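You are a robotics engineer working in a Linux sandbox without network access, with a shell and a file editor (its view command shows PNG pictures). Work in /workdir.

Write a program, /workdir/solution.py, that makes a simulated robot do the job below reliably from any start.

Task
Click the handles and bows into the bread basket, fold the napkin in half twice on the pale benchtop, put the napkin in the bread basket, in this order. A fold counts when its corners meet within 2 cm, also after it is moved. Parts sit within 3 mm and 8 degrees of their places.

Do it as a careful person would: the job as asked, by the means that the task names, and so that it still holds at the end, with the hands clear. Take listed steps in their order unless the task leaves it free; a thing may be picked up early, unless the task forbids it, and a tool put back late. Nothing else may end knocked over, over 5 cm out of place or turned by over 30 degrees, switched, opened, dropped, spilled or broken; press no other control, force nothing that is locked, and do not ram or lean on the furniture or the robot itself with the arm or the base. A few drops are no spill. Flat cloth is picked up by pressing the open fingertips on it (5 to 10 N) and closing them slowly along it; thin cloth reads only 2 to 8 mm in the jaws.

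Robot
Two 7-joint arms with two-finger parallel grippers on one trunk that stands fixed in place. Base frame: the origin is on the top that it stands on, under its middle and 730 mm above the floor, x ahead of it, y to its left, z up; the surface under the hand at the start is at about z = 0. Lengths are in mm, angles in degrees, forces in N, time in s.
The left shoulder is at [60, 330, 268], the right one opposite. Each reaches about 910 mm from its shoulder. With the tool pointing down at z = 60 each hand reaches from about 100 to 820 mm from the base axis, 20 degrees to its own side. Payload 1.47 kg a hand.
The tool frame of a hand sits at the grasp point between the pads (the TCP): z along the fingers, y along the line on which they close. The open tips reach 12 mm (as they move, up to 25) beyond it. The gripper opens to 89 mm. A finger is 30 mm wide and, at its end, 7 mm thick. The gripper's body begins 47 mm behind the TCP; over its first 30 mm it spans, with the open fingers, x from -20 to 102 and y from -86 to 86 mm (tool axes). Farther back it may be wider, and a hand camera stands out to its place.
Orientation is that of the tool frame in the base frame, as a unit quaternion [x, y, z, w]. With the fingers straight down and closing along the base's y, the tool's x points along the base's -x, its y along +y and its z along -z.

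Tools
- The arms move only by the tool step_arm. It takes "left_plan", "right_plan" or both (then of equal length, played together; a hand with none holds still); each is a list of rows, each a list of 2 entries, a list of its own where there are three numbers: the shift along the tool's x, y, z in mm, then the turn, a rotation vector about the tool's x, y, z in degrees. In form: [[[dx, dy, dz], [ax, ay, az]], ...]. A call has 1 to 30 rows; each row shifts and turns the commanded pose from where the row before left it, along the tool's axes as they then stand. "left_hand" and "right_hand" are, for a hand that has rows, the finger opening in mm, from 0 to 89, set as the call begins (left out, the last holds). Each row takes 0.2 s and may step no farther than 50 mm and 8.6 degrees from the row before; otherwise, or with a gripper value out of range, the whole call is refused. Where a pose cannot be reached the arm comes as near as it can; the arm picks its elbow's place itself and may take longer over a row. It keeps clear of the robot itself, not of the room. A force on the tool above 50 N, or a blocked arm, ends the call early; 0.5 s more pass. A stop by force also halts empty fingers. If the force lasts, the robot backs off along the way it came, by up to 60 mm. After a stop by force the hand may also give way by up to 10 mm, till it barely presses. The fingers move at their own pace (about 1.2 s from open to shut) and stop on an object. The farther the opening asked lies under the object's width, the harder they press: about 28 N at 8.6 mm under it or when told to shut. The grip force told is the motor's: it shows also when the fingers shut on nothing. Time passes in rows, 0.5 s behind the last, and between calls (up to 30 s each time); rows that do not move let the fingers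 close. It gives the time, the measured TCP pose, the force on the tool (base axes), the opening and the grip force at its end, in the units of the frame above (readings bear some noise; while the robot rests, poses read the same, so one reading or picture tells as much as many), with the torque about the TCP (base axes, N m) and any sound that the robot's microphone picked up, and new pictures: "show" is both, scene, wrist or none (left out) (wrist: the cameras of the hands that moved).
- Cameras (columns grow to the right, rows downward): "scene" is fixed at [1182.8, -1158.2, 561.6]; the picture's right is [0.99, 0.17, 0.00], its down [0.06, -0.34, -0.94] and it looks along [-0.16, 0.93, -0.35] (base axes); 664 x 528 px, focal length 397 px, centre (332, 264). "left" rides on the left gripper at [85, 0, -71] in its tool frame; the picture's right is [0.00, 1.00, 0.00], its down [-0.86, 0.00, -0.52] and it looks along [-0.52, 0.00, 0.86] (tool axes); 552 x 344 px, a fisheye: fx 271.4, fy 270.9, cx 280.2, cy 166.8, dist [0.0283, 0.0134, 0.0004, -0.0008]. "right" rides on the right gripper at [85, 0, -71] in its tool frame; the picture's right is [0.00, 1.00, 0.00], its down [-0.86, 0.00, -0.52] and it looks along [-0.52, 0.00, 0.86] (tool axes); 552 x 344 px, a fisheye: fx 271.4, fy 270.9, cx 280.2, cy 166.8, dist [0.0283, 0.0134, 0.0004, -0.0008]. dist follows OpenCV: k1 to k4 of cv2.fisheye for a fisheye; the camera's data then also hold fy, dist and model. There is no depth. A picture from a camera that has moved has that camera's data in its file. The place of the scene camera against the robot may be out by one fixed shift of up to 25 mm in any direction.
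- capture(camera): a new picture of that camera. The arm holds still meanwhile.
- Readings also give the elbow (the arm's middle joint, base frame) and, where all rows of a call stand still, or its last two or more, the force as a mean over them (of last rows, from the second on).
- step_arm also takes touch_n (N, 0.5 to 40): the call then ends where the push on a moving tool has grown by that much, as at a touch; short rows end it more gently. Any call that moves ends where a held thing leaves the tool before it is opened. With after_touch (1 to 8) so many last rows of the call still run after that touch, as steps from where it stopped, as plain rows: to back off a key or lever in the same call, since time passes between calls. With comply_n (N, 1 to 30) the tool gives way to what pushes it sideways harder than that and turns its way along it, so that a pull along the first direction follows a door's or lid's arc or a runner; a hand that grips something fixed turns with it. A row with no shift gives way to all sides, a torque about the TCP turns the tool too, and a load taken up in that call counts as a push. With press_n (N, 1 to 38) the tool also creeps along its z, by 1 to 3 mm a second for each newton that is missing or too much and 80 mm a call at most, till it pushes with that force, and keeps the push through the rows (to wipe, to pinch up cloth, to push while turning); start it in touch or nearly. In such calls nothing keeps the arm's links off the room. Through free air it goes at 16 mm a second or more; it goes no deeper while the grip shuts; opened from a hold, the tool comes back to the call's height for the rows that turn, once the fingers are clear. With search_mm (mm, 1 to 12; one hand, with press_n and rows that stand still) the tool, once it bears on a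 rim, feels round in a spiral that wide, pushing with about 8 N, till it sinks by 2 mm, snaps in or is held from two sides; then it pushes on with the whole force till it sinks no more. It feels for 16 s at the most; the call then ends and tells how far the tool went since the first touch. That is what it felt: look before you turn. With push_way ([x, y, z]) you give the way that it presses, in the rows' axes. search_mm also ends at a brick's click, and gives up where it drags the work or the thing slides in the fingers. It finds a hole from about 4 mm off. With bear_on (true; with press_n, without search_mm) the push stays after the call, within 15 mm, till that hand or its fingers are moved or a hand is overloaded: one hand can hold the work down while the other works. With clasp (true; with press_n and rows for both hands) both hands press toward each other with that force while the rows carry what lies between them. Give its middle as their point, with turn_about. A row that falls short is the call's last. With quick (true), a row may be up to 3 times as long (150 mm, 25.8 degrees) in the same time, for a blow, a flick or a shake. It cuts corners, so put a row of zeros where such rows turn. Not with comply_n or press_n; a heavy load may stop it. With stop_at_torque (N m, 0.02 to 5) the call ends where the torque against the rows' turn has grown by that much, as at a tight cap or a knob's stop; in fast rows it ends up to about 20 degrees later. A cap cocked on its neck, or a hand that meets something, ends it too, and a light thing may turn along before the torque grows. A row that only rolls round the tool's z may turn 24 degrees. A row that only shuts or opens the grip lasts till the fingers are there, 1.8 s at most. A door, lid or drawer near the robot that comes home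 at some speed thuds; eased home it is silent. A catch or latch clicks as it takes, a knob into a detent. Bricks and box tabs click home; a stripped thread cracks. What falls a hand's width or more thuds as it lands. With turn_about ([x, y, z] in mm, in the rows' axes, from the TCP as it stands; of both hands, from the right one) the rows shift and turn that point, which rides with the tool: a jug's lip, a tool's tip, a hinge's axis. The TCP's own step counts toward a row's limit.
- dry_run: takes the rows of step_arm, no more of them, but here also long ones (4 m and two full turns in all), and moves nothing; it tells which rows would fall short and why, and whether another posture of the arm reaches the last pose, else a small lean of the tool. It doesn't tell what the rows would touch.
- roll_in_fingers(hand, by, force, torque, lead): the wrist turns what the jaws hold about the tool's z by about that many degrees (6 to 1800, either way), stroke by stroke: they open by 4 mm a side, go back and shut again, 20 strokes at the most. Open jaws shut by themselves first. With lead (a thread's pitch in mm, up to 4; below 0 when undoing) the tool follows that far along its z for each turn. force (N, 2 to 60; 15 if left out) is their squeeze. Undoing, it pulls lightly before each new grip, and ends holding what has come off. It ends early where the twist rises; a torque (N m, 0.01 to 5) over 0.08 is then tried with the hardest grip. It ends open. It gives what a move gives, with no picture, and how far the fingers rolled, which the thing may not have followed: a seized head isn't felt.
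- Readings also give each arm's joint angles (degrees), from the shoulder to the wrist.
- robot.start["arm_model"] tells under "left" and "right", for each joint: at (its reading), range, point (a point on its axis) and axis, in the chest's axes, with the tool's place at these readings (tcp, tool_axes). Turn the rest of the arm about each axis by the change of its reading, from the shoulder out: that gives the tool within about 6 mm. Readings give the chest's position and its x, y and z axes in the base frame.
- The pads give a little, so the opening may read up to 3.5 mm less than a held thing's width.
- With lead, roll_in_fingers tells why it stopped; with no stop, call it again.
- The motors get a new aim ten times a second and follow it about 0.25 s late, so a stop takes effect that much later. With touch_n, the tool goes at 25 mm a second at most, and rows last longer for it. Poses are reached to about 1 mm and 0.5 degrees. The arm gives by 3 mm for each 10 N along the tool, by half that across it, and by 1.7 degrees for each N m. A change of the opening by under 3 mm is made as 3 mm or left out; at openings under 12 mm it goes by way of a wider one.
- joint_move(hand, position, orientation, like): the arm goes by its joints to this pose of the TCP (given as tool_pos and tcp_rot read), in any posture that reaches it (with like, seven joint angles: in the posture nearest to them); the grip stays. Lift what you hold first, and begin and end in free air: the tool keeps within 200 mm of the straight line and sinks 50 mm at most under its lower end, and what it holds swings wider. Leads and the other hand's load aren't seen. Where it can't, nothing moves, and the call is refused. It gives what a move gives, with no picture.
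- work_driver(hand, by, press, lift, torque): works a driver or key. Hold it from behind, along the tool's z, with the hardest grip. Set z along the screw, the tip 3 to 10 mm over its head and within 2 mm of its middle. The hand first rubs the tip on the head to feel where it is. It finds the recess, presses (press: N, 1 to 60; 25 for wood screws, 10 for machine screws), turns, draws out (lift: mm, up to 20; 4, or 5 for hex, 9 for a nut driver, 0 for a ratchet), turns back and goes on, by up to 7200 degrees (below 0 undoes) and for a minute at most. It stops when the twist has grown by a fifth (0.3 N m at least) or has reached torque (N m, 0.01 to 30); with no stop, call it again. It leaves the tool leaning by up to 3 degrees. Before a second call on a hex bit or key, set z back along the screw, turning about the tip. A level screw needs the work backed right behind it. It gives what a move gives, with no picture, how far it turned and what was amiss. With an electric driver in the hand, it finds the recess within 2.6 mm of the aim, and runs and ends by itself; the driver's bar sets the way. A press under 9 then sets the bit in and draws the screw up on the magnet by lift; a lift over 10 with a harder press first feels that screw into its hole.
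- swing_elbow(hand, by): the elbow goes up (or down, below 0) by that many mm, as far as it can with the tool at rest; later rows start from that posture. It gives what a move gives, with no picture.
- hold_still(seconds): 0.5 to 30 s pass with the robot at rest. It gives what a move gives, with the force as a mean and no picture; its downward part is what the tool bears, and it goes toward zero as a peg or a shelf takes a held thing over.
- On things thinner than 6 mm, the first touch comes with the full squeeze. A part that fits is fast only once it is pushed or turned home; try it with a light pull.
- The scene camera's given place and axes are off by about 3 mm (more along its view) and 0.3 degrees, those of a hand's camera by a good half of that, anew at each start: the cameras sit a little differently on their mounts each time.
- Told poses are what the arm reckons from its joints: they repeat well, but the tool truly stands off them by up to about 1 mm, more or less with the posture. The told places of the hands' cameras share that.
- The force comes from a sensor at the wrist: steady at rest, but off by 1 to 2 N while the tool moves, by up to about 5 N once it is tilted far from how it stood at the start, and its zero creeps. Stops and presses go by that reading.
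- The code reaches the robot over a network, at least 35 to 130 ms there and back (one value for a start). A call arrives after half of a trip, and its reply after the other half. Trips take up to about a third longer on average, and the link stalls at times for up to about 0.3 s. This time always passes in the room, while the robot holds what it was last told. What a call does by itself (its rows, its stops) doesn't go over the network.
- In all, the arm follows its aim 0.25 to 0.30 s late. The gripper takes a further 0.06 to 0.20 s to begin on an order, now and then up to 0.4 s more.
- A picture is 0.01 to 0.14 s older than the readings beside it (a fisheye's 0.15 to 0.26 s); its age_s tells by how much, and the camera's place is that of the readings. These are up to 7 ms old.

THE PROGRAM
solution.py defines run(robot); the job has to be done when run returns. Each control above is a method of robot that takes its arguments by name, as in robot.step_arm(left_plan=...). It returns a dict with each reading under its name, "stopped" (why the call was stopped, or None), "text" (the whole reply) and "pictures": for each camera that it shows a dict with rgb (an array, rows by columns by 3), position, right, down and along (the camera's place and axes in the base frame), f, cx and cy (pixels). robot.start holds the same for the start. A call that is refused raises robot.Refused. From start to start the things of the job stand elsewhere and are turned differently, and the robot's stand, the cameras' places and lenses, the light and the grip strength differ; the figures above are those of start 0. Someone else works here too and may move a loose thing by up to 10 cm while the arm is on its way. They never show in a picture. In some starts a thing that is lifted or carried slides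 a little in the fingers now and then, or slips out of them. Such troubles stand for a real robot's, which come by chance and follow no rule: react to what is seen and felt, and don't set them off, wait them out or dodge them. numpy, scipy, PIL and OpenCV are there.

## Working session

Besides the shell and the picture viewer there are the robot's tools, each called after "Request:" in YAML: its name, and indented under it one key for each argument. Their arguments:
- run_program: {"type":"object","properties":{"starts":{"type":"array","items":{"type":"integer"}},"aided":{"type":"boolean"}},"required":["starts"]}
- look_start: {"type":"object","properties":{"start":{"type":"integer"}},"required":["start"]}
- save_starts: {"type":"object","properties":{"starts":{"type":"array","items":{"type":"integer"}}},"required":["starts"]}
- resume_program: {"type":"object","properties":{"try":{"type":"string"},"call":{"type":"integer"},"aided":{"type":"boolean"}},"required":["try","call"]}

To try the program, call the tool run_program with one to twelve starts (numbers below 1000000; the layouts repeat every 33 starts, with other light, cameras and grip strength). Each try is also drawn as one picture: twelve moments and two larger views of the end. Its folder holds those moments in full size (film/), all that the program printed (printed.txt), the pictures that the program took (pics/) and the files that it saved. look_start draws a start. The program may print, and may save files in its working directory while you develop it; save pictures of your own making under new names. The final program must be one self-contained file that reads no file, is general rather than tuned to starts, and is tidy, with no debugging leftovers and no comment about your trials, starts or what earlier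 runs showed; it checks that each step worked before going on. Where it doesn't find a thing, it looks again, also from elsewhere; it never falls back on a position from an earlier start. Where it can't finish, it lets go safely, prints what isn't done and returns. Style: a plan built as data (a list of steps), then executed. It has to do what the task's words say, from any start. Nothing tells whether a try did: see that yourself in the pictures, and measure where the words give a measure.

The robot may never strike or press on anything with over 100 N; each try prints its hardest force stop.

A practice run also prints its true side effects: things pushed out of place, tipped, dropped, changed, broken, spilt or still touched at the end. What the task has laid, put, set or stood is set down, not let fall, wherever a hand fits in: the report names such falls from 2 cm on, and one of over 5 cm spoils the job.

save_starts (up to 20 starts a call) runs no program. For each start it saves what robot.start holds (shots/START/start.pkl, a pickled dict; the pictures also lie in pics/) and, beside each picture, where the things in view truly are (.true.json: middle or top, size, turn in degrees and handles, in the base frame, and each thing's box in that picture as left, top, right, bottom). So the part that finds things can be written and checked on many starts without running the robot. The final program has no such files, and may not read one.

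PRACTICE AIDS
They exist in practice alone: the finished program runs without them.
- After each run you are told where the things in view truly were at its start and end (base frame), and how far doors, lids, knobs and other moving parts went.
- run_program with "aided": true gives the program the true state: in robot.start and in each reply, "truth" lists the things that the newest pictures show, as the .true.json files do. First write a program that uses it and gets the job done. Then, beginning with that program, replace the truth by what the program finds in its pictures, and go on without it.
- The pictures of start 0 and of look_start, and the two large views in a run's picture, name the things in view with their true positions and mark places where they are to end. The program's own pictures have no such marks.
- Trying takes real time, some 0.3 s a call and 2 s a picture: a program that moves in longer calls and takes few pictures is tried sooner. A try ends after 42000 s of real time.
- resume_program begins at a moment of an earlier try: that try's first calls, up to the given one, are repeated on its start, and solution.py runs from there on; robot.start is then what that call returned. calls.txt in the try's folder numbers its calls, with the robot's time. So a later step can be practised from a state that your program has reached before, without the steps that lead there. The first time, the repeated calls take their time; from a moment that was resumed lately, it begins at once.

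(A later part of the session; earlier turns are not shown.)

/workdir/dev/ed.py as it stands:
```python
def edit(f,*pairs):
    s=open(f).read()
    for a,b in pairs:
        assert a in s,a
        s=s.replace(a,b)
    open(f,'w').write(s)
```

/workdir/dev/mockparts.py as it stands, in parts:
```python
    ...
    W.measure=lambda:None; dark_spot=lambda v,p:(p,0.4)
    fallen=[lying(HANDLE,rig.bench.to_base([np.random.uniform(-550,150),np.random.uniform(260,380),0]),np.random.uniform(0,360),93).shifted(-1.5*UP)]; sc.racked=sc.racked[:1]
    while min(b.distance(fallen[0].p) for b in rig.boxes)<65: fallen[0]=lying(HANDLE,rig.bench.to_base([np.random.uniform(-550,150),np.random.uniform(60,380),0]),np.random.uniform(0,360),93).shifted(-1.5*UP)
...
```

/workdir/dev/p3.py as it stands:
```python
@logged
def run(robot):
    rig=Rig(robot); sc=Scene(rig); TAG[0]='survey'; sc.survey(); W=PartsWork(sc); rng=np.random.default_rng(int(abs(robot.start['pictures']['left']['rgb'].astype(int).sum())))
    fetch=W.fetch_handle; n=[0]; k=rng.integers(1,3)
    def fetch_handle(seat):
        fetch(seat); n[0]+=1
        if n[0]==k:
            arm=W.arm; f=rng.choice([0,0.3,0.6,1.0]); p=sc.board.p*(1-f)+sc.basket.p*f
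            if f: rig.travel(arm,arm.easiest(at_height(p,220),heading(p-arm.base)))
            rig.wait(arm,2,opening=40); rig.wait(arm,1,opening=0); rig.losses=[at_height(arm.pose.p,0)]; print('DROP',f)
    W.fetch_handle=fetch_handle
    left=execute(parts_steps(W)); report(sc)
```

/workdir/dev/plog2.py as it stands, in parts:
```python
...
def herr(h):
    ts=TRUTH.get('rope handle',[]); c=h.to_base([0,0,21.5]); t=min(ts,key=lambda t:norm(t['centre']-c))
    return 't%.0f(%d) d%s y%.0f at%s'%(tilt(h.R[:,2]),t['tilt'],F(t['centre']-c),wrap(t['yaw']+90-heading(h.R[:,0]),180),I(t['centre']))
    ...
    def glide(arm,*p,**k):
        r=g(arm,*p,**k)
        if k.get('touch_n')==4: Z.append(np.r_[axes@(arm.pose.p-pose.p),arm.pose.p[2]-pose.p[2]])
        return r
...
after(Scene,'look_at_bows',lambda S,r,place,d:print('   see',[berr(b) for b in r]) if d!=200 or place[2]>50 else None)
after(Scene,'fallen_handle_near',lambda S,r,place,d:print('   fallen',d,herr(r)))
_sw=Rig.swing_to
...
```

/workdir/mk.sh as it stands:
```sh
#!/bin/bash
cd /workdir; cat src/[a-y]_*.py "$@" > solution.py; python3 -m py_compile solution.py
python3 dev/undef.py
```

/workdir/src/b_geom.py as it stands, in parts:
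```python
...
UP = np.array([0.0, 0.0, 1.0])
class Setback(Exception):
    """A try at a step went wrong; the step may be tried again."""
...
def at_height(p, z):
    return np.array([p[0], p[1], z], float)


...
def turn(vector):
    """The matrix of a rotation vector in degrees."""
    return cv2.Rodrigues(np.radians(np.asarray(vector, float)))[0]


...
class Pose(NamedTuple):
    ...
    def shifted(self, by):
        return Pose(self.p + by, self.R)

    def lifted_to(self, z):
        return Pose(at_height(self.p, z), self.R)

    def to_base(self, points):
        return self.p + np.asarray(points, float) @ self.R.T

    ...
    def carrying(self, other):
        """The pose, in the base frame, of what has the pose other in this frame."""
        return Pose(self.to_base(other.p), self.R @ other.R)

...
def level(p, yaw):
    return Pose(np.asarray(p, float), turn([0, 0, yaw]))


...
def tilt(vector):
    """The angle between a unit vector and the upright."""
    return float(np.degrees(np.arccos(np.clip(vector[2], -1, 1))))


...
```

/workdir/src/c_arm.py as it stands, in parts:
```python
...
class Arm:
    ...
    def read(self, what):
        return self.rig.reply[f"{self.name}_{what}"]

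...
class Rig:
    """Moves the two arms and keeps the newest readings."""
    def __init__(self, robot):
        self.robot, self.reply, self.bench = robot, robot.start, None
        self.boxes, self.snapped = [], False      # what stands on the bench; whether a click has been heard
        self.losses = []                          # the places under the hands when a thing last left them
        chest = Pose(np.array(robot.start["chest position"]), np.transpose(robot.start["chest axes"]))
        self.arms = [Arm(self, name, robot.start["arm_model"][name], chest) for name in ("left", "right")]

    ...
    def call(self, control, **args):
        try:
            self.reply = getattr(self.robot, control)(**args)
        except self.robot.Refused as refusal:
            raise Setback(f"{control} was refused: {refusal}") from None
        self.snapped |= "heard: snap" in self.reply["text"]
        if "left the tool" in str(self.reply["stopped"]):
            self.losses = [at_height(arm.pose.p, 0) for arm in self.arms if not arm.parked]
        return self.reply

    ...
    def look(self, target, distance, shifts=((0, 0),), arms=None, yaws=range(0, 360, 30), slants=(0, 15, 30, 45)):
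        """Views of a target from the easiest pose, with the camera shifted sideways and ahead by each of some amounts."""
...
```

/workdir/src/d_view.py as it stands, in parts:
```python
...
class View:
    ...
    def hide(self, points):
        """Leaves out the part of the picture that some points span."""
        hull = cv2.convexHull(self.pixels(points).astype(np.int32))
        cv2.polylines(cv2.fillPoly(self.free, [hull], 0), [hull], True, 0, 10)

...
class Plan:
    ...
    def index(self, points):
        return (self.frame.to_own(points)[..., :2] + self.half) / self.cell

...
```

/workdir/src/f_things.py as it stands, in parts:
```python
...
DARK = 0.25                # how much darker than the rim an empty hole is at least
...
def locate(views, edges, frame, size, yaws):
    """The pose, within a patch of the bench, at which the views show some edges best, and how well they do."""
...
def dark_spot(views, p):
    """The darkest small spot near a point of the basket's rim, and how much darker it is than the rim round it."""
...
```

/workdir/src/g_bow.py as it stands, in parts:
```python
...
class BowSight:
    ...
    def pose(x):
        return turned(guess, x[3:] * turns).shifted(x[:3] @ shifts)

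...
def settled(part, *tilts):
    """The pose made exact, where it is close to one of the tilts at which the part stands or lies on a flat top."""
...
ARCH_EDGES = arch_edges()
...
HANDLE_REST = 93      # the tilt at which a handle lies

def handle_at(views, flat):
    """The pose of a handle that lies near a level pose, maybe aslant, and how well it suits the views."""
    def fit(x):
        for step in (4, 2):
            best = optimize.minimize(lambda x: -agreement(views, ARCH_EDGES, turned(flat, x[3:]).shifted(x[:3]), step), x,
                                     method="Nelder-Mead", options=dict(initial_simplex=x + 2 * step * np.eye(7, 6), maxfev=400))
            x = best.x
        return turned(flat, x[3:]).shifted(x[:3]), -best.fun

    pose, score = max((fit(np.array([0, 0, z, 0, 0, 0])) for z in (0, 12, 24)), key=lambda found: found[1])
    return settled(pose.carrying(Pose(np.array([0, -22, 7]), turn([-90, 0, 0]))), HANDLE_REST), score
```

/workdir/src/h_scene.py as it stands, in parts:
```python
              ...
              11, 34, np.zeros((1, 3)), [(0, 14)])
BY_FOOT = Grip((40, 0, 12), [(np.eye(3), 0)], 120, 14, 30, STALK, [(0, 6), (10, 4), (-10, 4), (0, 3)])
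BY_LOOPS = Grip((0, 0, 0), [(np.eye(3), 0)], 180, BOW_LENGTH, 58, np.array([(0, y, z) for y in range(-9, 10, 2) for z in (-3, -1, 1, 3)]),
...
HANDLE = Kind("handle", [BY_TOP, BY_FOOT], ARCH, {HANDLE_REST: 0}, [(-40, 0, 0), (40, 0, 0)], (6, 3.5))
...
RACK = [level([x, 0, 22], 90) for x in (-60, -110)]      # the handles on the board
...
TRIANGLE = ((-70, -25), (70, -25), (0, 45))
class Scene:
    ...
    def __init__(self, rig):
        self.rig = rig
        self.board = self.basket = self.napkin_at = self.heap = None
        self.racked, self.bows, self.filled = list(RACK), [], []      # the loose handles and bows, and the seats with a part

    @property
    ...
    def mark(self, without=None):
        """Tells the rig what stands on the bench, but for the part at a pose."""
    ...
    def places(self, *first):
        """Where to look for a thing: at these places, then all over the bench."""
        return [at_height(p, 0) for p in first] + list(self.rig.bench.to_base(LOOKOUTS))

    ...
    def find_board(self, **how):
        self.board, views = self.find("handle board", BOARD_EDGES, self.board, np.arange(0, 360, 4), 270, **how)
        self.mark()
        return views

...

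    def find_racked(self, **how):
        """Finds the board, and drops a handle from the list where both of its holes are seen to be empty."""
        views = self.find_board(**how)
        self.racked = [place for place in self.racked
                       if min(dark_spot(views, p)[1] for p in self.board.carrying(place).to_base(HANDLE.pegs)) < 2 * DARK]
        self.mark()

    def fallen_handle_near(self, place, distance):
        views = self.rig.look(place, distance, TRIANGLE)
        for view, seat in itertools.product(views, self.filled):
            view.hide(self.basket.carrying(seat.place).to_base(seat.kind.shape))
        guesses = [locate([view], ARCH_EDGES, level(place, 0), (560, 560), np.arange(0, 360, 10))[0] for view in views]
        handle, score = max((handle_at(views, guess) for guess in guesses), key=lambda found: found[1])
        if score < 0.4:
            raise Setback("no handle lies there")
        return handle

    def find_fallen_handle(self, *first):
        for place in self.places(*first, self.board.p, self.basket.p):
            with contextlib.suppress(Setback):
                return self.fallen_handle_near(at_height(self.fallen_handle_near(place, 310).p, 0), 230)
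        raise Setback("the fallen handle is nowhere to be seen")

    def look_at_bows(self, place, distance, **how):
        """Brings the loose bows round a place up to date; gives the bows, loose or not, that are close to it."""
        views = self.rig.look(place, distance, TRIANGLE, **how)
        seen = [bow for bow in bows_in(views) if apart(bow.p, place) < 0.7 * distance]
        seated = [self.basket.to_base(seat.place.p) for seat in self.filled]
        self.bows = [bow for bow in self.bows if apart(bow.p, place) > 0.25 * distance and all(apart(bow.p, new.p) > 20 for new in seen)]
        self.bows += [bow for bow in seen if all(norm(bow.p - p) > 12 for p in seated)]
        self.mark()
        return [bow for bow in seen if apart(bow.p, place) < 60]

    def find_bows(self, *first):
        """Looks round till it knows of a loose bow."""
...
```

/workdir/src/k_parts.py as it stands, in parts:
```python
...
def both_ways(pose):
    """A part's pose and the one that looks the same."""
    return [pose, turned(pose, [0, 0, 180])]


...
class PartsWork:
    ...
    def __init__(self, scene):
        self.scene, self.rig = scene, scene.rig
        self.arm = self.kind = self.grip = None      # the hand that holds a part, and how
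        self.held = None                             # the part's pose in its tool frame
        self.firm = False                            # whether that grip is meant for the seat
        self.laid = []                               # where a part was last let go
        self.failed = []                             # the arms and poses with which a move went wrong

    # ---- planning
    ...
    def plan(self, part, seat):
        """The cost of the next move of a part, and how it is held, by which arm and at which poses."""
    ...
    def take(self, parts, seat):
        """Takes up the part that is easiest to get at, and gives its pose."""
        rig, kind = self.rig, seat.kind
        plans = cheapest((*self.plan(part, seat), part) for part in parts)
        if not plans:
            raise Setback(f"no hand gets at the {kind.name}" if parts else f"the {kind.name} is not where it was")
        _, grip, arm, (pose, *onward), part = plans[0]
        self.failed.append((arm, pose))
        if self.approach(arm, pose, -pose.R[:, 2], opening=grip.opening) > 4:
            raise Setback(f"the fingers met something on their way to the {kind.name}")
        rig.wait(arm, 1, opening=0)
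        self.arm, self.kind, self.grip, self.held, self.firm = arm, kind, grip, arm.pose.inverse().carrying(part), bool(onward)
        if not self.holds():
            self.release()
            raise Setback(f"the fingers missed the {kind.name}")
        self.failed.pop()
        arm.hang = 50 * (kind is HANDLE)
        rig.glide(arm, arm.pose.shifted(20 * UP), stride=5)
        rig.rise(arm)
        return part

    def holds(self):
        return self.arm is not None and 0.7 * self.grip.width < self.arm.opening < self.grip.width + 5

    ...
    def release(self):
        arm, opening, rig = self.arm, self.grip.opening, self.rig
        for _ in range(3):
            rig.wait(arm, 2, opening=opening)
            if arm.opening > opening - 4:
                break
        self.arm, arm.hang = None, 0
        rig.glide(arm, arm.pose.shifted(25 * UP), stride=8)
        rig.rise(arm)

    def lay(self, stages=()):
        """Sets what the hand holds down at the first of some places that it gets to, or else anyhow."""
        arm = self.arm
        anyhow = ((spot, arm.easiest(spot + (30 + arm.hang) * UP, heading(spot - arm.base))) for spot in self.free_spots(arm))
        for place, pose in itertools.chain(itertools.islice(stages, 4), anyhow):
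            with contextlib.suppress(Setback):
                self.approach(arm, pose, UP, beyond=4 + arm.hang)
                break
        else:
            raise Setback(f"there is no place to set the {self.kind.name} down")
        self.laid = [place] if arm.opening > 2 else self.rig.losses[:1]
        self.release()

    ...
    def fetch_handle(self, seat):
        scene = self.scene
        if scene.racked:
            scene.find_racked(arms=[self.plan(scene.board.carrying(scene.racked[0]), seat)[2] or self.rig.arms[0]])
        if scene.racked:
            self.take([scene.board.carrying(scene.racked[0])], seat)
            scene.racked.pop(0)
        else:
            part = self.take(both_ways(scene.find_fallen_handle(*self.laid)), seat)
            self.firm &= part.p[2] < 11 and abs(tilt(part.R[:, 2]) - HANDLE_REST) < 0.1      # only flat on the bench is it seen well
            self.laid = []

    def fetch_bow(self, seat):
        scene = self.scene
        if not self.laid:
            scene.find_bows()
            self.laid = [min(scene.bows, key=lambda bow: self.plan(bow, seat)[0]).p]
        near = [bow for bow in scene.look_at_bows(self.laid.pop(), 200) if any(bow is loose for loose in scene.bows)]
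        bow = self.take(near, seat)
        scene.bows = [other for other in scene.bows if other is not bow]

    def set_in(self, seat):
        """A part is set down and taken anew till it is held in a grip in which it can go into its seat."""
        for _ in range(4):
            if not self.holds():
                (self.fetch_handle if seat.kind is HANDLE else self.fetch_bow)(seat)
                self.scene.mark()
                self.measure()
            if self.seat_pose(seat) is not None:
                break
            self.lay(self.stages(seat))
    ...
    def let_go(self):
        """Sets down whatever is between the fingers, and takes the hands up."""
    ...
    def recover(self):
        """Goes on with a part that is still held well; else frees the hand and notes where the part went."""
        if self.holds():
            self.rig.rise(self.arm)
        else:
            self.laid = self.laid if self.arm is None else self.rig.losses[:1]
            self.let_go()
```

```bash
cd /workdir && cat > /tmp/e.py <<'E'
exec(open('dev/ed.py').read())
s=open('src/h_scene.py').read()
a=s.index('    def find_racked'); b=s.index('    def look_at_bows')
s=s[:a]+'''    def find_racked(self, **how):
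        """Finds the board; a handle stands in its rack where no hole is seen empty."""
        views = self.find_board(**how)
        self.racked = [place for place in self.rack
                       if max(dark_spot(views, p)[1] for p in self.board.carrying(place).to_base(HANDLE.pegs)) < 2 * DARK]
        self.mark()

    def fallen_handle_near(self, place, distance, reach, least):
        views = self.rig.look(place, distance, TRIANGLE)
        for view, seat in itertools.product(views, self.filled):
            view.hide(self.basket.carrying(seat.place).to_base(seat.kind.shape))
        guesses = [locate([view], ARCH_EDGES, level(place, 0), (2 * reach, 2 * reach), np.arange(0, 360, 10))[0] for view in views]
        handle, score = max((handle_at(views, guess) for guess in guesses), key=lambda found: found[1])
        if score < least:
            raise Setback("no handle lies there")
        return handle

    def find_fallen_handle(self, *first):
        """It is plain to see on the bench and in the basket, but faint on the board's wood."""
        plain = [(place, 280, 0.4) for place in self.places(*first, self.board.p, self.basket.p)]
        for place, reach, least in plain + [(self.board.p, 140, 0.2)]:
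            with contextlib.suppress(Setback):
                handle = self.fallen_handle_near(place, 310, reach, least)
                return self.fallen_handle_near(at_height(handle.p, 0), 230, 80, least)
        raise Setback("the fallen handle is nowhere to be seen")

'''+s[b:]
s=s.replace('''        self.racked, self.bows, self.filled = list(RACK), [], []      # the loose handles and bows, and the seats with a part
''','''        self.rack, self.racked = list(RACK), list(RACK)      # where on the board handles may stand, and where they do
        self.bows, self.filled = [], []                      # the loose bows, and the seats with a part
''')
open('src/h_scene.py','w').write(s)
edit('src/g_bow.py',('''    return settled(pose.carrying(Pose(np.array([0, -22, 7]), turn([-90, 0, 0]))), HANDLE_REST), score
''','''    handle = settled(pose.carrying(Pose(np.array([0, -22, 7]), turn([-90, 0, 0]))), HANDLE_REST)
    return handle.lifted_to(7.5) if lies_flat(handle) else handle, score
'''),('''def handle_at(''','''def lies_flat(handle):
    return handle.p[2] < 10 and abs(tilt(handle.R[:, 2]) - HANDLE_REST) < 0.1


def handle_at('''))
edit('src/k_parts.py',('''        if scene.racked:
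            scene.find_racked(arms=[self.plan(scene.board.carrying(scene.racked[0]), seat)[2] or self.rig.arms[0]])
        if scene.racked:
            self.take([scene.board.carrying(scene.racked[0])], seat)
            scene.racked.pop(0)
        else:
            part = self.take(both_ways(scene.find_fallen_handle(*self.laid)), seat)
            self.firm &= part.p[2] < 11 and abs(tilt(part.R[:, 2]) - HANDLE_REST) < 0.1      # only flat on the bench is it seen well
            self.laid = []
''','''        if not self.laid:
            scene.find_racked(arms=[self.plan(scene.board.carrying((scene.racked or RACK)[0]), seat)[2] or self.rig.arms[0]])
        if scene.racked and not self.laid:
            try:
                self.take([scene.board.carrying(scene.racked[0])], seat)
            except Setback:
                self.misses += 1
                if self.misses % 3 == 0:      # what hides its holes is no standing handle
                    scene.rack = [place for place in scene.rack if place is not scene.racked[0]]
                raise
            scene.racked.pop(0)
        else:
            places, self.laid = self.laid + self.rig.losses, []
            handle = self.take(both_ways(scene.find_fallen_handle(*places[:1])), seat)
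            self.firm &= lies_flat(handle)      # only then is it seen well enough
'''),
('''        self.failed = []                             # the arms and poses with which a move went wrong
''','''        self.failed = []                             # the arms and poses with which a move went wrong or was in vain
        self.misses = 0                              # of handles in the rack
'''),
('''        rig.glide(arm, arm.pose.shifted(25 * UP), stride=8)
''','''        rig.glide(arm, arm.pose.shifted(-25 * arm.pose.R[:, 2]), stride=8)
'''),
('''        self.laid = [place] if arm.opening > 2 else self.rig.losses[:1]
''','''        self.laid = [place] if arm.opening > 2 else []
        self.failed.append((arm, pose))
'''),
('''        else:
            self.laid = self.laid if self.arm is None else self.rig.losses[:1]
            self.let_go()
''','''        else:
            self.let_go()
'''),
('''        if not self.laid:
            scene.find_bows()
''','''        if not self.laid:
            scene.find_bows(*self.rig.losses)
'''),
('''        if not self.holds():
            raise Setback(f"the {self.kind.name} has slipped")
''','''        if not self.holds():
            self.rig.losses = self.rig.losses or [at_height(self.arm.pose.p, 0)]
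            raise Setback(f"the {self.kind.name} has slipped")
'''))
edit('dev/plog2.py',("lambda S,r,place,d:print('   fallen',d,herr(r)))","lambda S,r,place,d,*a:print('   fallen',d,herr(r)) if d<300 else None)"))
s=open('dev/plog2.py').read()+'''
_c2=Rig.call; LIMIT=[900]
def _lim(self,control,**a):
    if self.reply['t']>LIMIT[0]: LIMIT[0]=1e9; raise TimeoutError('limit')
    return _c2(self,control,**a)
Rig.call=_lim
'''
open('dev/plog2.py','w').write(s)
E
python3 /tmp/e.py; sed -n '/def fetch_handle/,/def set_in/p' src/k_parts.py
```

```text
    def fetch_handle(self, seat):
        scene = self.scene
        if not self.laid:
            scene.find_racked(arms=[self.plan(scene.board.carrying((scene.racked or RACK)[0]), seat)[2] or self.rig.arms[0]])
        if scene.racked and not self.laid:
            try:
                self.take([scene.board.carrying(scene.racked[0])], seat)
            except Setback:
                self.misses += 1
                if self.misses % 3 == 0:      # what hides its holes is no standing handle
                    scene.rack = [place for place in scene.rack if place is not scene.racked[0]]
                raise
            scene.racked.pop(0)
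        else:
            places, self.laid = self.laid + self.rig.losses, []
            handle = self.take(both_ways(scene.find_fallen_handle(*places[:1])), seat)
            self.firm &= lies_flat(handle)      # only then is it seen well enough

    def fetch_bow(self, seat):
        scene = self.scene
        if not self.laid:
            scene.find_bows(*self.rig.losses)
            self.laid = [min(scene.bows, key=lambda bow: self.plan(bow, seat)[0]).p]
        near = [bow for bow in scene.look_at_bows(self.laid.pop(), 200) if any(bow is loose for loose in scene.bows)]
        bow = self.take(near, seat)
        scene.bows = [other for other in scene.bows if other is not bow]

    def set_in(self, seat):
```

```bash
cd /workdir && cat > /tmp/e.py <<'E'
exec(open('dev/ed.py').read())
edit('src/c_arm.py',("self.losses = [at_height(arm.pose.p, 0) for","self.losses[:0] = [at_height(arm.pose.p, 0) for"),("# the places under the hands when a thing last left them","# the places under the hands when things left them, the latest first"))
edit('src/k_parts.py',("self.rig.losses = self.rig.losses or [at_height(self.arm.pose.p, 0)]","self.rig.losses.append(at_height(self.arm.pose.p, 0))"),
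("""            places, self.laid = self.laid + self.rig.losses, []
            handle = self.take(both_ways(scene.find_fallen_handle(*places[:1])), seat)""","""            places, self.laid = self.laid + self.rig.losses[:2], []
            handle = self.take(both_ways(scene.find_fallen_handle(*places)), seat)"""),
("scene.find_bows(*self.rig.losses)","scene.find_bows(*self.rig.losses[:3])"))
edit('dev/mockparts.py',("sc.racked=sc.racked[:1]","sc.racked=sc.racked[:1]; sc.find_racked=lambda **k:sc.find_board(**k)"),("93).shifted(-1.5*UP)","93).lifted_to(7.5)"))
E
python3 /tmp/e.py; ./mk.sh dev/dbg.py dev/plog.py dev/plog2.py dev/p3.py;  (python3 dev/mockparts.py 0 4 17 20 & python3 dev/mockparts.py 0 4 17 30; wait) 2>&1 | awk '{print substr($0,1,150) " ... " substr($0,length($0)-35)}' | tail -20
```

```text
checked
  h r t0 l30 1;   h r t93 l3 0;layh [280. 480.   9.];  h l t93 l3 0;layh [240. 480.   9.];  h l t93 l-3 0;layh [240. 480.   9.];  h l t93 l23 0;layh [ ... dle 0 left 4 t 1188 calls 649 cpu 35
  h r t0 l0 1;   h r t93 l7 0;layh [120. 200.   9.];  h l t93 l3 0;layh [120. 200.   9.];  h l t93 l-3 0;layh [120. 200.   9.];  h r t93 l-3 0;layh [1 ... dle 4 left 4 t 1263 calls 695 cpu 26
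  h l t0 l0 1;   h r t93 l27 0;layh [-360.  320.    9.];  h l t93 l-3 0;layh [-360.  360.    9.];  h l t93 l3 0;layh [-360.  360.    9.];  h l t93 l3  ... dle 0 left 4 t 1200 calls 665 cpu 35
  h r t0 l0 1;   h r t93 l17 0;layh [120. 200.   9.];  h l t93 l3 0;layh [120. 200.   9.];  h l t93 l-3 0;layh [120. 200.   9.];  h r t93 l-3 0;layh [ ... dle 4 left 4 t 1260 calls 694 cpu 25
  h l t0 l0 1;   h l t93 l3 0;layh [-360.  360.    9.];  h l t93 l3 0;layh [-360.  360.    9.];  h l t93 l-3 0;layh [-360.  360.    9.];  h l t93 l-3  ... le 17 left 4 t 1216 calls 676 cpu 27
  h r t0 l0 1;   h l t93 l3 0;layh [ 80. 120.   9.];  h l t93 l-3 0;layh [ 80. 120.   9.];  h l t93 l-3 0;layh [ 80. 120.   9.];  h r t93 l-3 0;layh [ ... le 30 left 4 t 1241 calls 686 cpu 25
17 left 4 t 1214 calls 674 cpu 29 ... 17 left 4 t 1214 calls 674 cpu 29
  h r t0 l20 1;   h r t93 l17 0;layh [120. 200.   9.];  h l t93 l3 0;layh [120. 200.   9.];  h r t93 l-3 0;layh [120. 200.   9.];  h r t93 l-3 0;layh  ... le 20 left 4 t 1247 calls 688 cpu 29
```

```bash
cd /workdir && sed -i 's/(10, 4), (-10, 4), (0, 3)/(10.5, 3.7), (-10.5, 3.7), (0, 3)/' src/h_scene.py; ./mk.sh dev/dbg.py dev/plog.py dev/plog2.py dev/p3.py;  (python3 dev/mockparts.py 0 4 17 20 & python3 dev/mockparts.py 0 4 17 30; wait) 2>&1 | awk '{print substr($0,1,130) " ... " substr($0,length($0)-35)}' | tail -20
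```

```text
checked
  h r t0 l30 1;   h r t93 l3 0;layh [280. 480.   9.];  h r t93 l-43 1;   b r t52 l-34 1;   b r t90 l-50 1;   b r t180 l30 0;lay t9 ... 0 1; 0 left 0 t 368 calls 219 cpu 24
  h r t0 l0 1;   h l t93 l-43 1;   b r t90 l-50 1;   b l t103 l25 0;lay t78 z11 [120. 320.];  b r t66 l-36 1;   b r t90 l20 0;lay  ... 6 1; 4 left 0 t 385 calls 229 cpu 26
  h l t0 l0 1;   h l t93 l-43 1;   b l t0 l0 1;   b l t90 l-30 1;   b l t90 l-40 1; 17 left 0 t 304 calls 183 cpu 25 ...  1; 17 left 0 t 304 calls 183 cpu 25
  h r t0 l0 1;   h r t93 l-43 1;   b r t90 l-60 1;   b r t90 l10 0;lay t78 z11 [-520.  480.];  b r t66 l-46 1;   b r t180 l-60 0;l ...  1; 30 left 0 t 374 calls 223 cpu 24
  h r t0 l30 1;   h r t93 l-43 1;   b r t52 l-34 1;   b r t90 l-50 1;   b r t180 l30 0;lay t90 z24 [-320.  360.];  b r t90 l-60 1; ... 0 1; 0 left 0 t 340 calls 203 cpu 22
  h r t0 l0 1;   h r t93 l-53 1;   b r t90 l-50 1;   b l t103 l25 0;lay t78 z11 [120. 320.];  b r t66 l-36 1;   b r t90 l20 0;lay  ... 6 1; 4 left 0 t 379 calls 227 cpu 25
  h l t0 l0 1;   h l t93 l-43 1;   b l t0 l0 1;   b l t90 l-30 1;   b l t90 l-40 1; 17 left 0 t 304 calls 183 cpu 25 ...  1; 17 left 0 t 304 calls 183 cpu 25
  h r t0 l20 1;   h r t93 l-43 1;   b r t0 l20 1;   b r t49 l20 1;   b r t98 l-49 1; 20 left 0 t 314 calls 187 cpu 28 ...  1; 20 left 0 t 314 calls 187 cpu 28
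```

Request:
run_program:
  starts: [99,103,142,149,100,113,117,152]
  aided: true

```text
start 99: the program ran to its end; ended at 901 s after 591 calls; force stops 0; side effects: none; picture: runs/105_start99/film.png
truly, at the start (base frame, mm): rope handle middle [727.0, -399.0, 44.0], turned 127.0 degrees; rope handle middle [697.0, -359.0, 44.0], turned 127.0 degrees; twine bow middle [600.0, -175.0, 10.0], turned -1.0 degrees; twine bow middle [540.0, -291.0, 14.0], turned -55.0 degrees; twine bow middle [633.0, -356.0, 19.0], turned -54.0 degrees; napkin middle [361.0, -149.0, 13.0], its own corners [[512.0, -134.0, 2.0], [431.0, -145.0, 1.0], [192.0, -148.0, 1.0], [344.0, -217.0, 1.0]], 29% lying open; pale benchtop top [276.0, -247.0, 0.0], turned 135.0 degrees; bread basket top [187.0, 103.0, 5.0], turned 135.0 degrees; bread basket middle [187.0, 103.0, 23.0], turned 135.0 degrees; wound flower pot middle [283.0, -657.0, 38.0], turned 135.0 degrees; handle board middle [661.0, -311.0, 11.0], turned 127.0 degrees
truly, at the end (base frame, mm): rope handle middle [104.0, 183.0, 68.0], turned 135.0 degrees; twine bow middle [600.0, -175.0, 10.0], turned 0.0 degrees; twine bow middle [540.0, -291.0, 14.0], turned -55.0 degrees; napkin middle [361.0, -149.0, 13.0], its own corners [[512.0, -134.0, 2.0], [431.0, -145.0, 1.0], [192.0, -148.0, 1.0], [344.0, -217.0, 1.0]], 29% lying open; pale benchtop top [276.0, -247.0, 0.0], turned 135.0 degrees; handle board middle [661.0, -310.0, 11.0], turned 127.0 degrees

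start 103: the program ran to its end; ended at 903 s after 570 calls; force stops 0; side effects: none; picture: runs/105_start103/film.png
truly, at the start (base frame, mm): rope handle middle [411.0, -567.0, 44.0], turned 91.0 degrees; rope handle middle [409.0, -517.0, 44.0], turned 91.0 degrees; twine bow middle [339.0, -362.0, 17.0], turned -45.0 degrees; twine bow middle [473.0, -417.0, 19.0], turned -103.0 degrees; twine bow middle [445.0, -322.0, 19.0], turned -47.0 degrees; napkin middle [241.0, -151.0, 15.0], its own corners [[370.0, -219.0, 1.0], [311.0, -204.0, 1.0], [131.0, -47.0, 1.0], [212.0, -187.0, 7.0]], 24% lying open; pale benchtop top [170.0, -120.0, 0.0], turned 90.0 degrees; bread basket top [355.0, 190.0, 5.0], turned 90.0 degrees; bread basket middle [355.0, 190.0, 23.0], turned 90.0 degrees
truly, at the end (base frame, mm): rope handle middle [349.0, 54.0, 56.0], turned 109.0 degrees; rope handle middle [354.0, 306.0, 68.0], turned 90.0 degrees; twine bow middle [339.0, -362.0, 17.0], turned -45.0 degrees; twine bow middle [473.0, -417.0, 19.0], turned -103.0 degrees; twine bow middle [445.0, -322.0, 19.0], turned -47.0 degrees; napkin middle [241.0, -151.0, 15.0], its own corners [[370.0, -219.0, 1.0], [311.0, -204.0, 1.0], [131.0, -47.0, 1.0], [212.0, -187.0, 7.0]], 24% lying open; pale benchtop top [170.0, -120.0, 0.0], turned 90.0 degrees; bread basket top [354.0, 189.0, 5.0], turned 90.0 degrees; bread basket middle [354.0, 189.0, 23.0], turned 90.0 degrees; winder base middle [-115.0, 245.0, 37.0], turned 90.0 degrees

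start 142: the program ran to its end; ended at 901 s after 546 calls; force stops 0; side effects: bb bow2 is still touched; picture: runs/105_start142/film.png
truly, at the start (base frame, mm): rope handle middle [712.0, -369.0, 44.0], turned 126.0 degrees; rope handle middle [682.0, -328.0, 44.0], turned 126.0 degrees; twine bow middle [528.0, -258.0, 14.0], turned -60.0 degrees; twine bow middle [568.0, -307.0, 14.0], turned -87.0 degrees; twine bow middle [677.0, -271.0, 24.0], turned 39.0 degrees; napkin middle [362.0, -197.0, 12.0], its own corners [[487.0, -123.0, 1.0], [428.0, -176.0, 1.0], [213.0, -252.0, 1.0], [396.0, -248.0, 1.0]], 27% lying open; pale benchtop top [276.0, -247.0, 0.0], turned 135.0 degrees; bread basket top [187.0, 103.0, 5.0], turned 135.0 degrees; bread basket middle [187.0, 103.0, 23.0], turned 135.0 degrees; handle board middle [647.0, -279.0, 11.0], turned 126.0 degrees
truly, at the end (base frame, mm): rope handle middle [103.0, 182.0, 68.0], turned 135.0 degrees; rope handle middle [270.0, 17.0, 68.0], turned -44.0 degrees; twine bow middle [465.0, -280.0, 11.0], turned -76.0 degrees; twine bow middle [54.0, 65.0, 49.0], turned -47.0 degrees; twine bow middle [104.0, 17.0, 49.0], turned 138.0 degrees; napkin middle [362.0, -197.0, 12.0], its own corners [[487.0, -123.0, 1.0], [428.0, -176.0, 1.0], [213.0, -252.0, 1.0], [396.0, -248.0, 1.0]], 27% lying open; pale benchtop top [276.0, -247.0, 0.0], turned 135.0 degrees; bread basket top [187.0, 100.0, 5.0], turned 135.0 degrees; bread basket middle [187.0, 100.0, 23.0], turned 135.0 degrees; winder base middle [-184.0, -191.0, 37.0], turned 135.0 degrees; dyed twine ball middle [-283.0, -7.0, 31.0], turned -5.0 degrees

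start 149: the program ran to its end; ended at 900 s after 547 calls; force stops 0; side effects: none; picture: runs/105_start149/film.png
truly, at the start (base frame, mm): rope handle middle [399.0, -200.0, 44.0], turned 99.0 degrees; rope handle middle [392.0, -151.0, 44.0], turned 99.0 degrees; twine bow middle [305.0, 10.0, 19.0], turned 176.0 degrees; twine bow middle [409.0, -37.0, 25.0], turned 99.0 degrees; twine bow middle [418.0, 35.0, 19.0], turned 180.0 degrees; napkin middle [253.0, 190.0, 14.0], its own corners [[396.0, 155.0, 1.0], [322.0, 159.0, 1.0], [102.0, 259.0, 1.0], [259.0, 126.0, 1.0]], 31% lying open; pale benchtop top [120.0, 230.0, 0.0], turned 90.0 degrees; bread basket top [305.0, 540.0, 5.0], turned 90.0 degrees; handle board middle [382.0, -92.0, 11.0], turned 99.0 degrees; bread basket middle [305.0, 540.0, 23.0], turned 90.0 degrees
truly, at the end (base frame, mm): rope handle middle [303.0, 655.0, 68.0], turned 90.0 degrees; rope handle middle [300.0, 293.0, 33.0], turned 81.0 degrees; twine bow middle [305.0, 10.0, 19.0], turned 176.0 degrees; twine bow middle [409.0, -37.0, 25.0], turned 99.0 degrees; twine bow middle [418.0, 35.0, 19.0], turned 180.0 degrees; napkin middle [253.0, 190.0, 14.0], its own corners [[396.0, 155.0, 1.0], [322.0, 159.0, 1.0], [102.0, 259.0, 1.0], [259.0, 126.0, 1.0]], 31% lying open; pale benchtop top [120.0, 230.0, 0.0], turned 90.0 degrees; bread basket top [304.0, 537.0, 5.0], turned 90.0 degrees; handle board middle [382.0, -92.0, 11.0], turned 99.0 degrees; bread basket middle [304.0, 537.0, 23.0], turned 90.0 degrees; dyed twine ball middle [-105.0, 795.0, 31.0], turned -50.0 degrees

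start 100: the program ran to its end; ended at 833 s after 543 calls; force stops 0; side effects: none; picture: runs/105_start100/film.png
truly, at the start (base frame, mm): rope handle middle [719.0, -404.0, 44.0], turned 119.0 degrees; rope handle middle [695.0, -361.0, 44.0], turned 119.0 degrees; twine bow middle [545.0, -286.0, 14.0], turned 119.0 degrees; twine bow middle [703.0, -241.0, 11.0], turned 103.0 degrees; twine bow middle [639.0, -184.0, 19.0], turned -156.0 degrees; napkin middle [316.0, -242.0, 14.0], its own corners [[454.0, -189.0, 1.0], [399.0, -233.0, 1.0], [161.0, -260.0, 2.0], [320.0, -299.0, 1.0]], 25% lying open; pale benchtop top [276.0, -247.0, 0.0], turned 135.0 degrees; bread basket top [187.0, 103.0, 5.0], turned 135.0 degrees; wound flower pot middle [283.0, -657.0, 38.0], turned 135.0 degrees; lantern foot middle [389.0, -764.0, 83.0], turned 135.0 degrees; handle board middle [665.0, -308.0, 11.0], turned 119.0 degrees; bread basket middle [187.0, 103.0, 23.0], turned 135.0 degrees
truly, at the end (base frame, mm): rope handle middle [103.0, 182.0, 68.0], turned 135.0 degrees; rope handle middle [271.0, 17.0, 68.0], turned 136.0 degrees; twine bow middle [154.0, -33.0, 49.0], turned 133.0 degrees; twine bow middle [105.0, 16.0, 49.0], turned -42.0 degrees; twine bow middle [55.0, 65.0, 49.0], turned -45.0 degrees; napkin middle [316.0, -242.0, 14.0], its own corners [[454.0, -189.0, 1.0], [399.0, -233.0, 1.0], [161.0, -260.0, 2.0], [320.0, -299.0, 1.0]], 25% lying open; pale benchtop top [276.0, -247.0, 0.0], turned 135.0 degrees; bread basket top [187.0, 100.0, 5.0], turned 135.0 degrees; bread basket middle [187.0, 100.0, 23.0], turned 135.0 degrees; dyed twine ball middle [-283.0, -7.0, 31.0], turned -5.0 degrees; winder base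 middle [-184.0, -191.0, 37.0], turned 135.0 degrees

start 113: the program ran to its end; ended at 902 s after 552 calls; force stops 1, the hardest at 50 N; side effects: none; picture: runs/105_start113/film.png
truly, at the start (base frame, mm): rope handle middle [344.0, -665.0, 44.0], turned 103.0 degrees; rope handle middle [333.0, -616.0, 44.0], turned 103.0 degrees; twine bow middle [238.0, -565.0, 14.0], turned -91.0 degrees; twine bow middle [249.0, -427.0, 10.0], turned -38.0 degrees; twine bow middle [326.0, -432.0, 19.0], turned 169.0 degrees; napkin middle [72.0, -180.0, 13.0], its own corners [[213.0, -233.0, 9.0], [148.0, -230.0, 1.0], [-28.0, -67.0, 1.0], [51.0, -247.0, 1.0]], 30% lying open; pale benchtop top [70.0, -220.0, 0.0], turned 90.0 degrees; bread basket top [255.0, 90.0, 5.0], turned 90.0 degrees; lantern foot middle [-215.0, -665.0, 83.0], turned 90.0 degrees; bread basket middle [255.0, 90.0, 23.0], turned 90.0 degrees; handle board middle [319.0, -558.0, 11.0], turned 103.0 degrees; dyed twine ball middle [-275.0, -785.0, 34.0], turned -50.0 degrees; wound flower pot middle [-215.0, -515.0, 38.0], turned 90.0 degrees
truly, at the end (base frame, mm): rope handle middle [254.0, 205.0, 68.0], turned 90.0 degrees; rope handle middle [254.0, -30.0, 68.0], turned -90.0 degrees; twine bow middle [137.0, 17.0, 50.0], turned -88.0 degrees; twine bow middle [137.0, 87.0, 49.0], turned -91.0 degrees; twine bow middle [137.0, 157.0, 49.0], turned -90.0 degrees; napkin middle [72.0, -180.0, 13.0], its own corners [[213.0, -233.0, 9.0], [148.0, -230.0, 1.0], [-28.0, -67.0, 1.0], [51.0, -247.0, 1.0]], 30% lying open; pale benchtop top [70.0, -220.0, 0.0], turned 90.0 degrees; bread basket top [254.0, 87.0, 5.0], turned 90.0 degrees; bread basket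 middle [254.0, 87.0, 23.0], turned 90.0 degrees; winder base middle [-215.0, 145.0, 37.0], turned 90.0 degrees; dyed twine ball middle [-155.0, 345.0, 31.0], turned -50.0 degrees
truly, parts that move: window sash turns from 0 (shut) to 80 (open) degrees: 0 at the start, 0 to 0 on the way, 0 at the end

start 117: the program ran to its end; ended at 653 s after 412 calls; force stops 0; side effects: none; picture: runs/105_start117/film.png
truly, at the start (base frame, mm): rope handle middle [329.0, -607.0, 44.0], turned 88.0 degrees; rope handle middle [331.0, -557.0, 44.0], turned 88.0 degrees; twine bow middle [379.0, -370.0, 19.0], turned 17.0 degrees; twine bow middle [310.0, -363.0, 19.0], turned 42.0 degrees; napkin middle [131.0, -168.0, 16.0], its own corners [[253.0, -235.0, 1.0], [198.0, -221.0, 1.0], [-18.0, -93.0, 1.0], [117.0, -207.0, 9.0]], 26% lying open; pale benchtop top [120.0, -170.0, 0.0], turned 90.0 degrees; bread basket top [305.0, 140.0, 5.0], turned 90.0 degrees; lantern foot middle [-165.0, -615.0, 83.0], turned 90.0 degrees; bread basket middle [305.0, 140.0, 23.0], turned 90.0 degrees; dyed twine ball middle [-225.0, -735.0, 34.0], turned -50.0 degrees; wound flower pot middle [-165.0, -465.0, 38.0], turned 90.0 degrees; handle board middle [333.0, -497.0, 11.0], turned 88.0 degrees
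truly, at the end (base frame, mm): rope handle middle [303.0, 18.0, 68.0], turned 90.0 degrees; rope handle middle [304.0, 253.0, 68.0], turned 90.0 degrees; twine bow middle [186.0, 205.0, 49.0], turned -97.0 degrees; twine bow middle [186.0, 135.0, 49.0], turned 91.0 degrees; twine bow middle [186.0, 65.0, 49.0], turned -90.0 degrees; napkin middle [131.0, -168.0, 16.0], its own corners [[253.0, -235.0, 1.0], [198.0, -221.0, 1.0], [-18.0, -93.0, 1.0], [117.0, -207.0, 9.0]], 26% lying open; pale benchtop top [120.0, -170.0, 0.0], turned 90.0 degrees; bread basket top [304.0, 135.0, 5.0], turned 90.0 degrees; bread basket middle [304.0, 135.0, 23.0], turned 90.0 degrees

start 152: the program ran to its end; ended at 901 s after 637 calls; force stops 0; side effects: none; picture: runs/105_start152/film.png
truly, at the start (base frame, mm): rope handle middle [370.0, -499.0, 44.0], turned 86.0 degrees; rope handle middle [374.0, -449.0, 44.0], turned 86.0 degrees; twine bow middle [415.0, -258.0, 16.0], turned -160.0 degrees; twine bow middle [417.0, -341.0, 25.0], turned 86.0 degrees; twine bow middle [346.0, -246.0, 10.0], turned -64.0 degrees; napkin middle [241.0, -78.0, 14.0], its own corners [[370.0, -173.0, 1.0], [303.0, -131.0, 1.0], [110.0, 34.0, 1.0], [184.0, -138.0, 1.0]], 29% lying open; pale benchtop top [120.0, -70.0, 0.0], turned 90.0 degrees; bread basket top [305.0, 240.0, 5.0], turned 90.0 degrees; handle board middle [378.0, -389.0, 11.0], turned 86.0 degrees; bread basket middle [305.0, 240.0, 23.0], turned 90.0 degrees
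truly, at the end (base frame, mm): rope handle middle [304.0, 355.0, 68.0], turned 90.0 degrees; rope handle middle [305.0, 120.0, 68.0], turned 90.0 degrees; twine bow middle [405.0, -240.0, 14.0], turned -158.0 degrees; twine bow middle [186.0, 307.0, 49.0], turned 87.0 degrees; twine bow middle [187.0, 237.0, 50.0], turned -93.0 degrees; napkin middle [241.0, -78.0, 14.0], its own corners [[370.0, -173.0, 1.0], [303.0, -131.0, 1.0], [110.0, 34.0, 1.0], [184.0, -138.0, 1.0]], 29% lying open; pale benchtop top [120.0, -70.0, 0.0], turned 90.0 degrees; bread basket top [304.0, 237.0, 5.0], turned 90.0 degrees; bread basket middle [304.0, 237.0, 23.0], turned 90.0 degrees; stave board middle [155.0, 240.0, -174.0], turned 90.0 degrees; winder base middle [-165.0, 295.0, 37.0], turned 90.0 degrees; dyed twine ball middle [-105.0, 495.0, 31.0], turned -50.0 degrees
```

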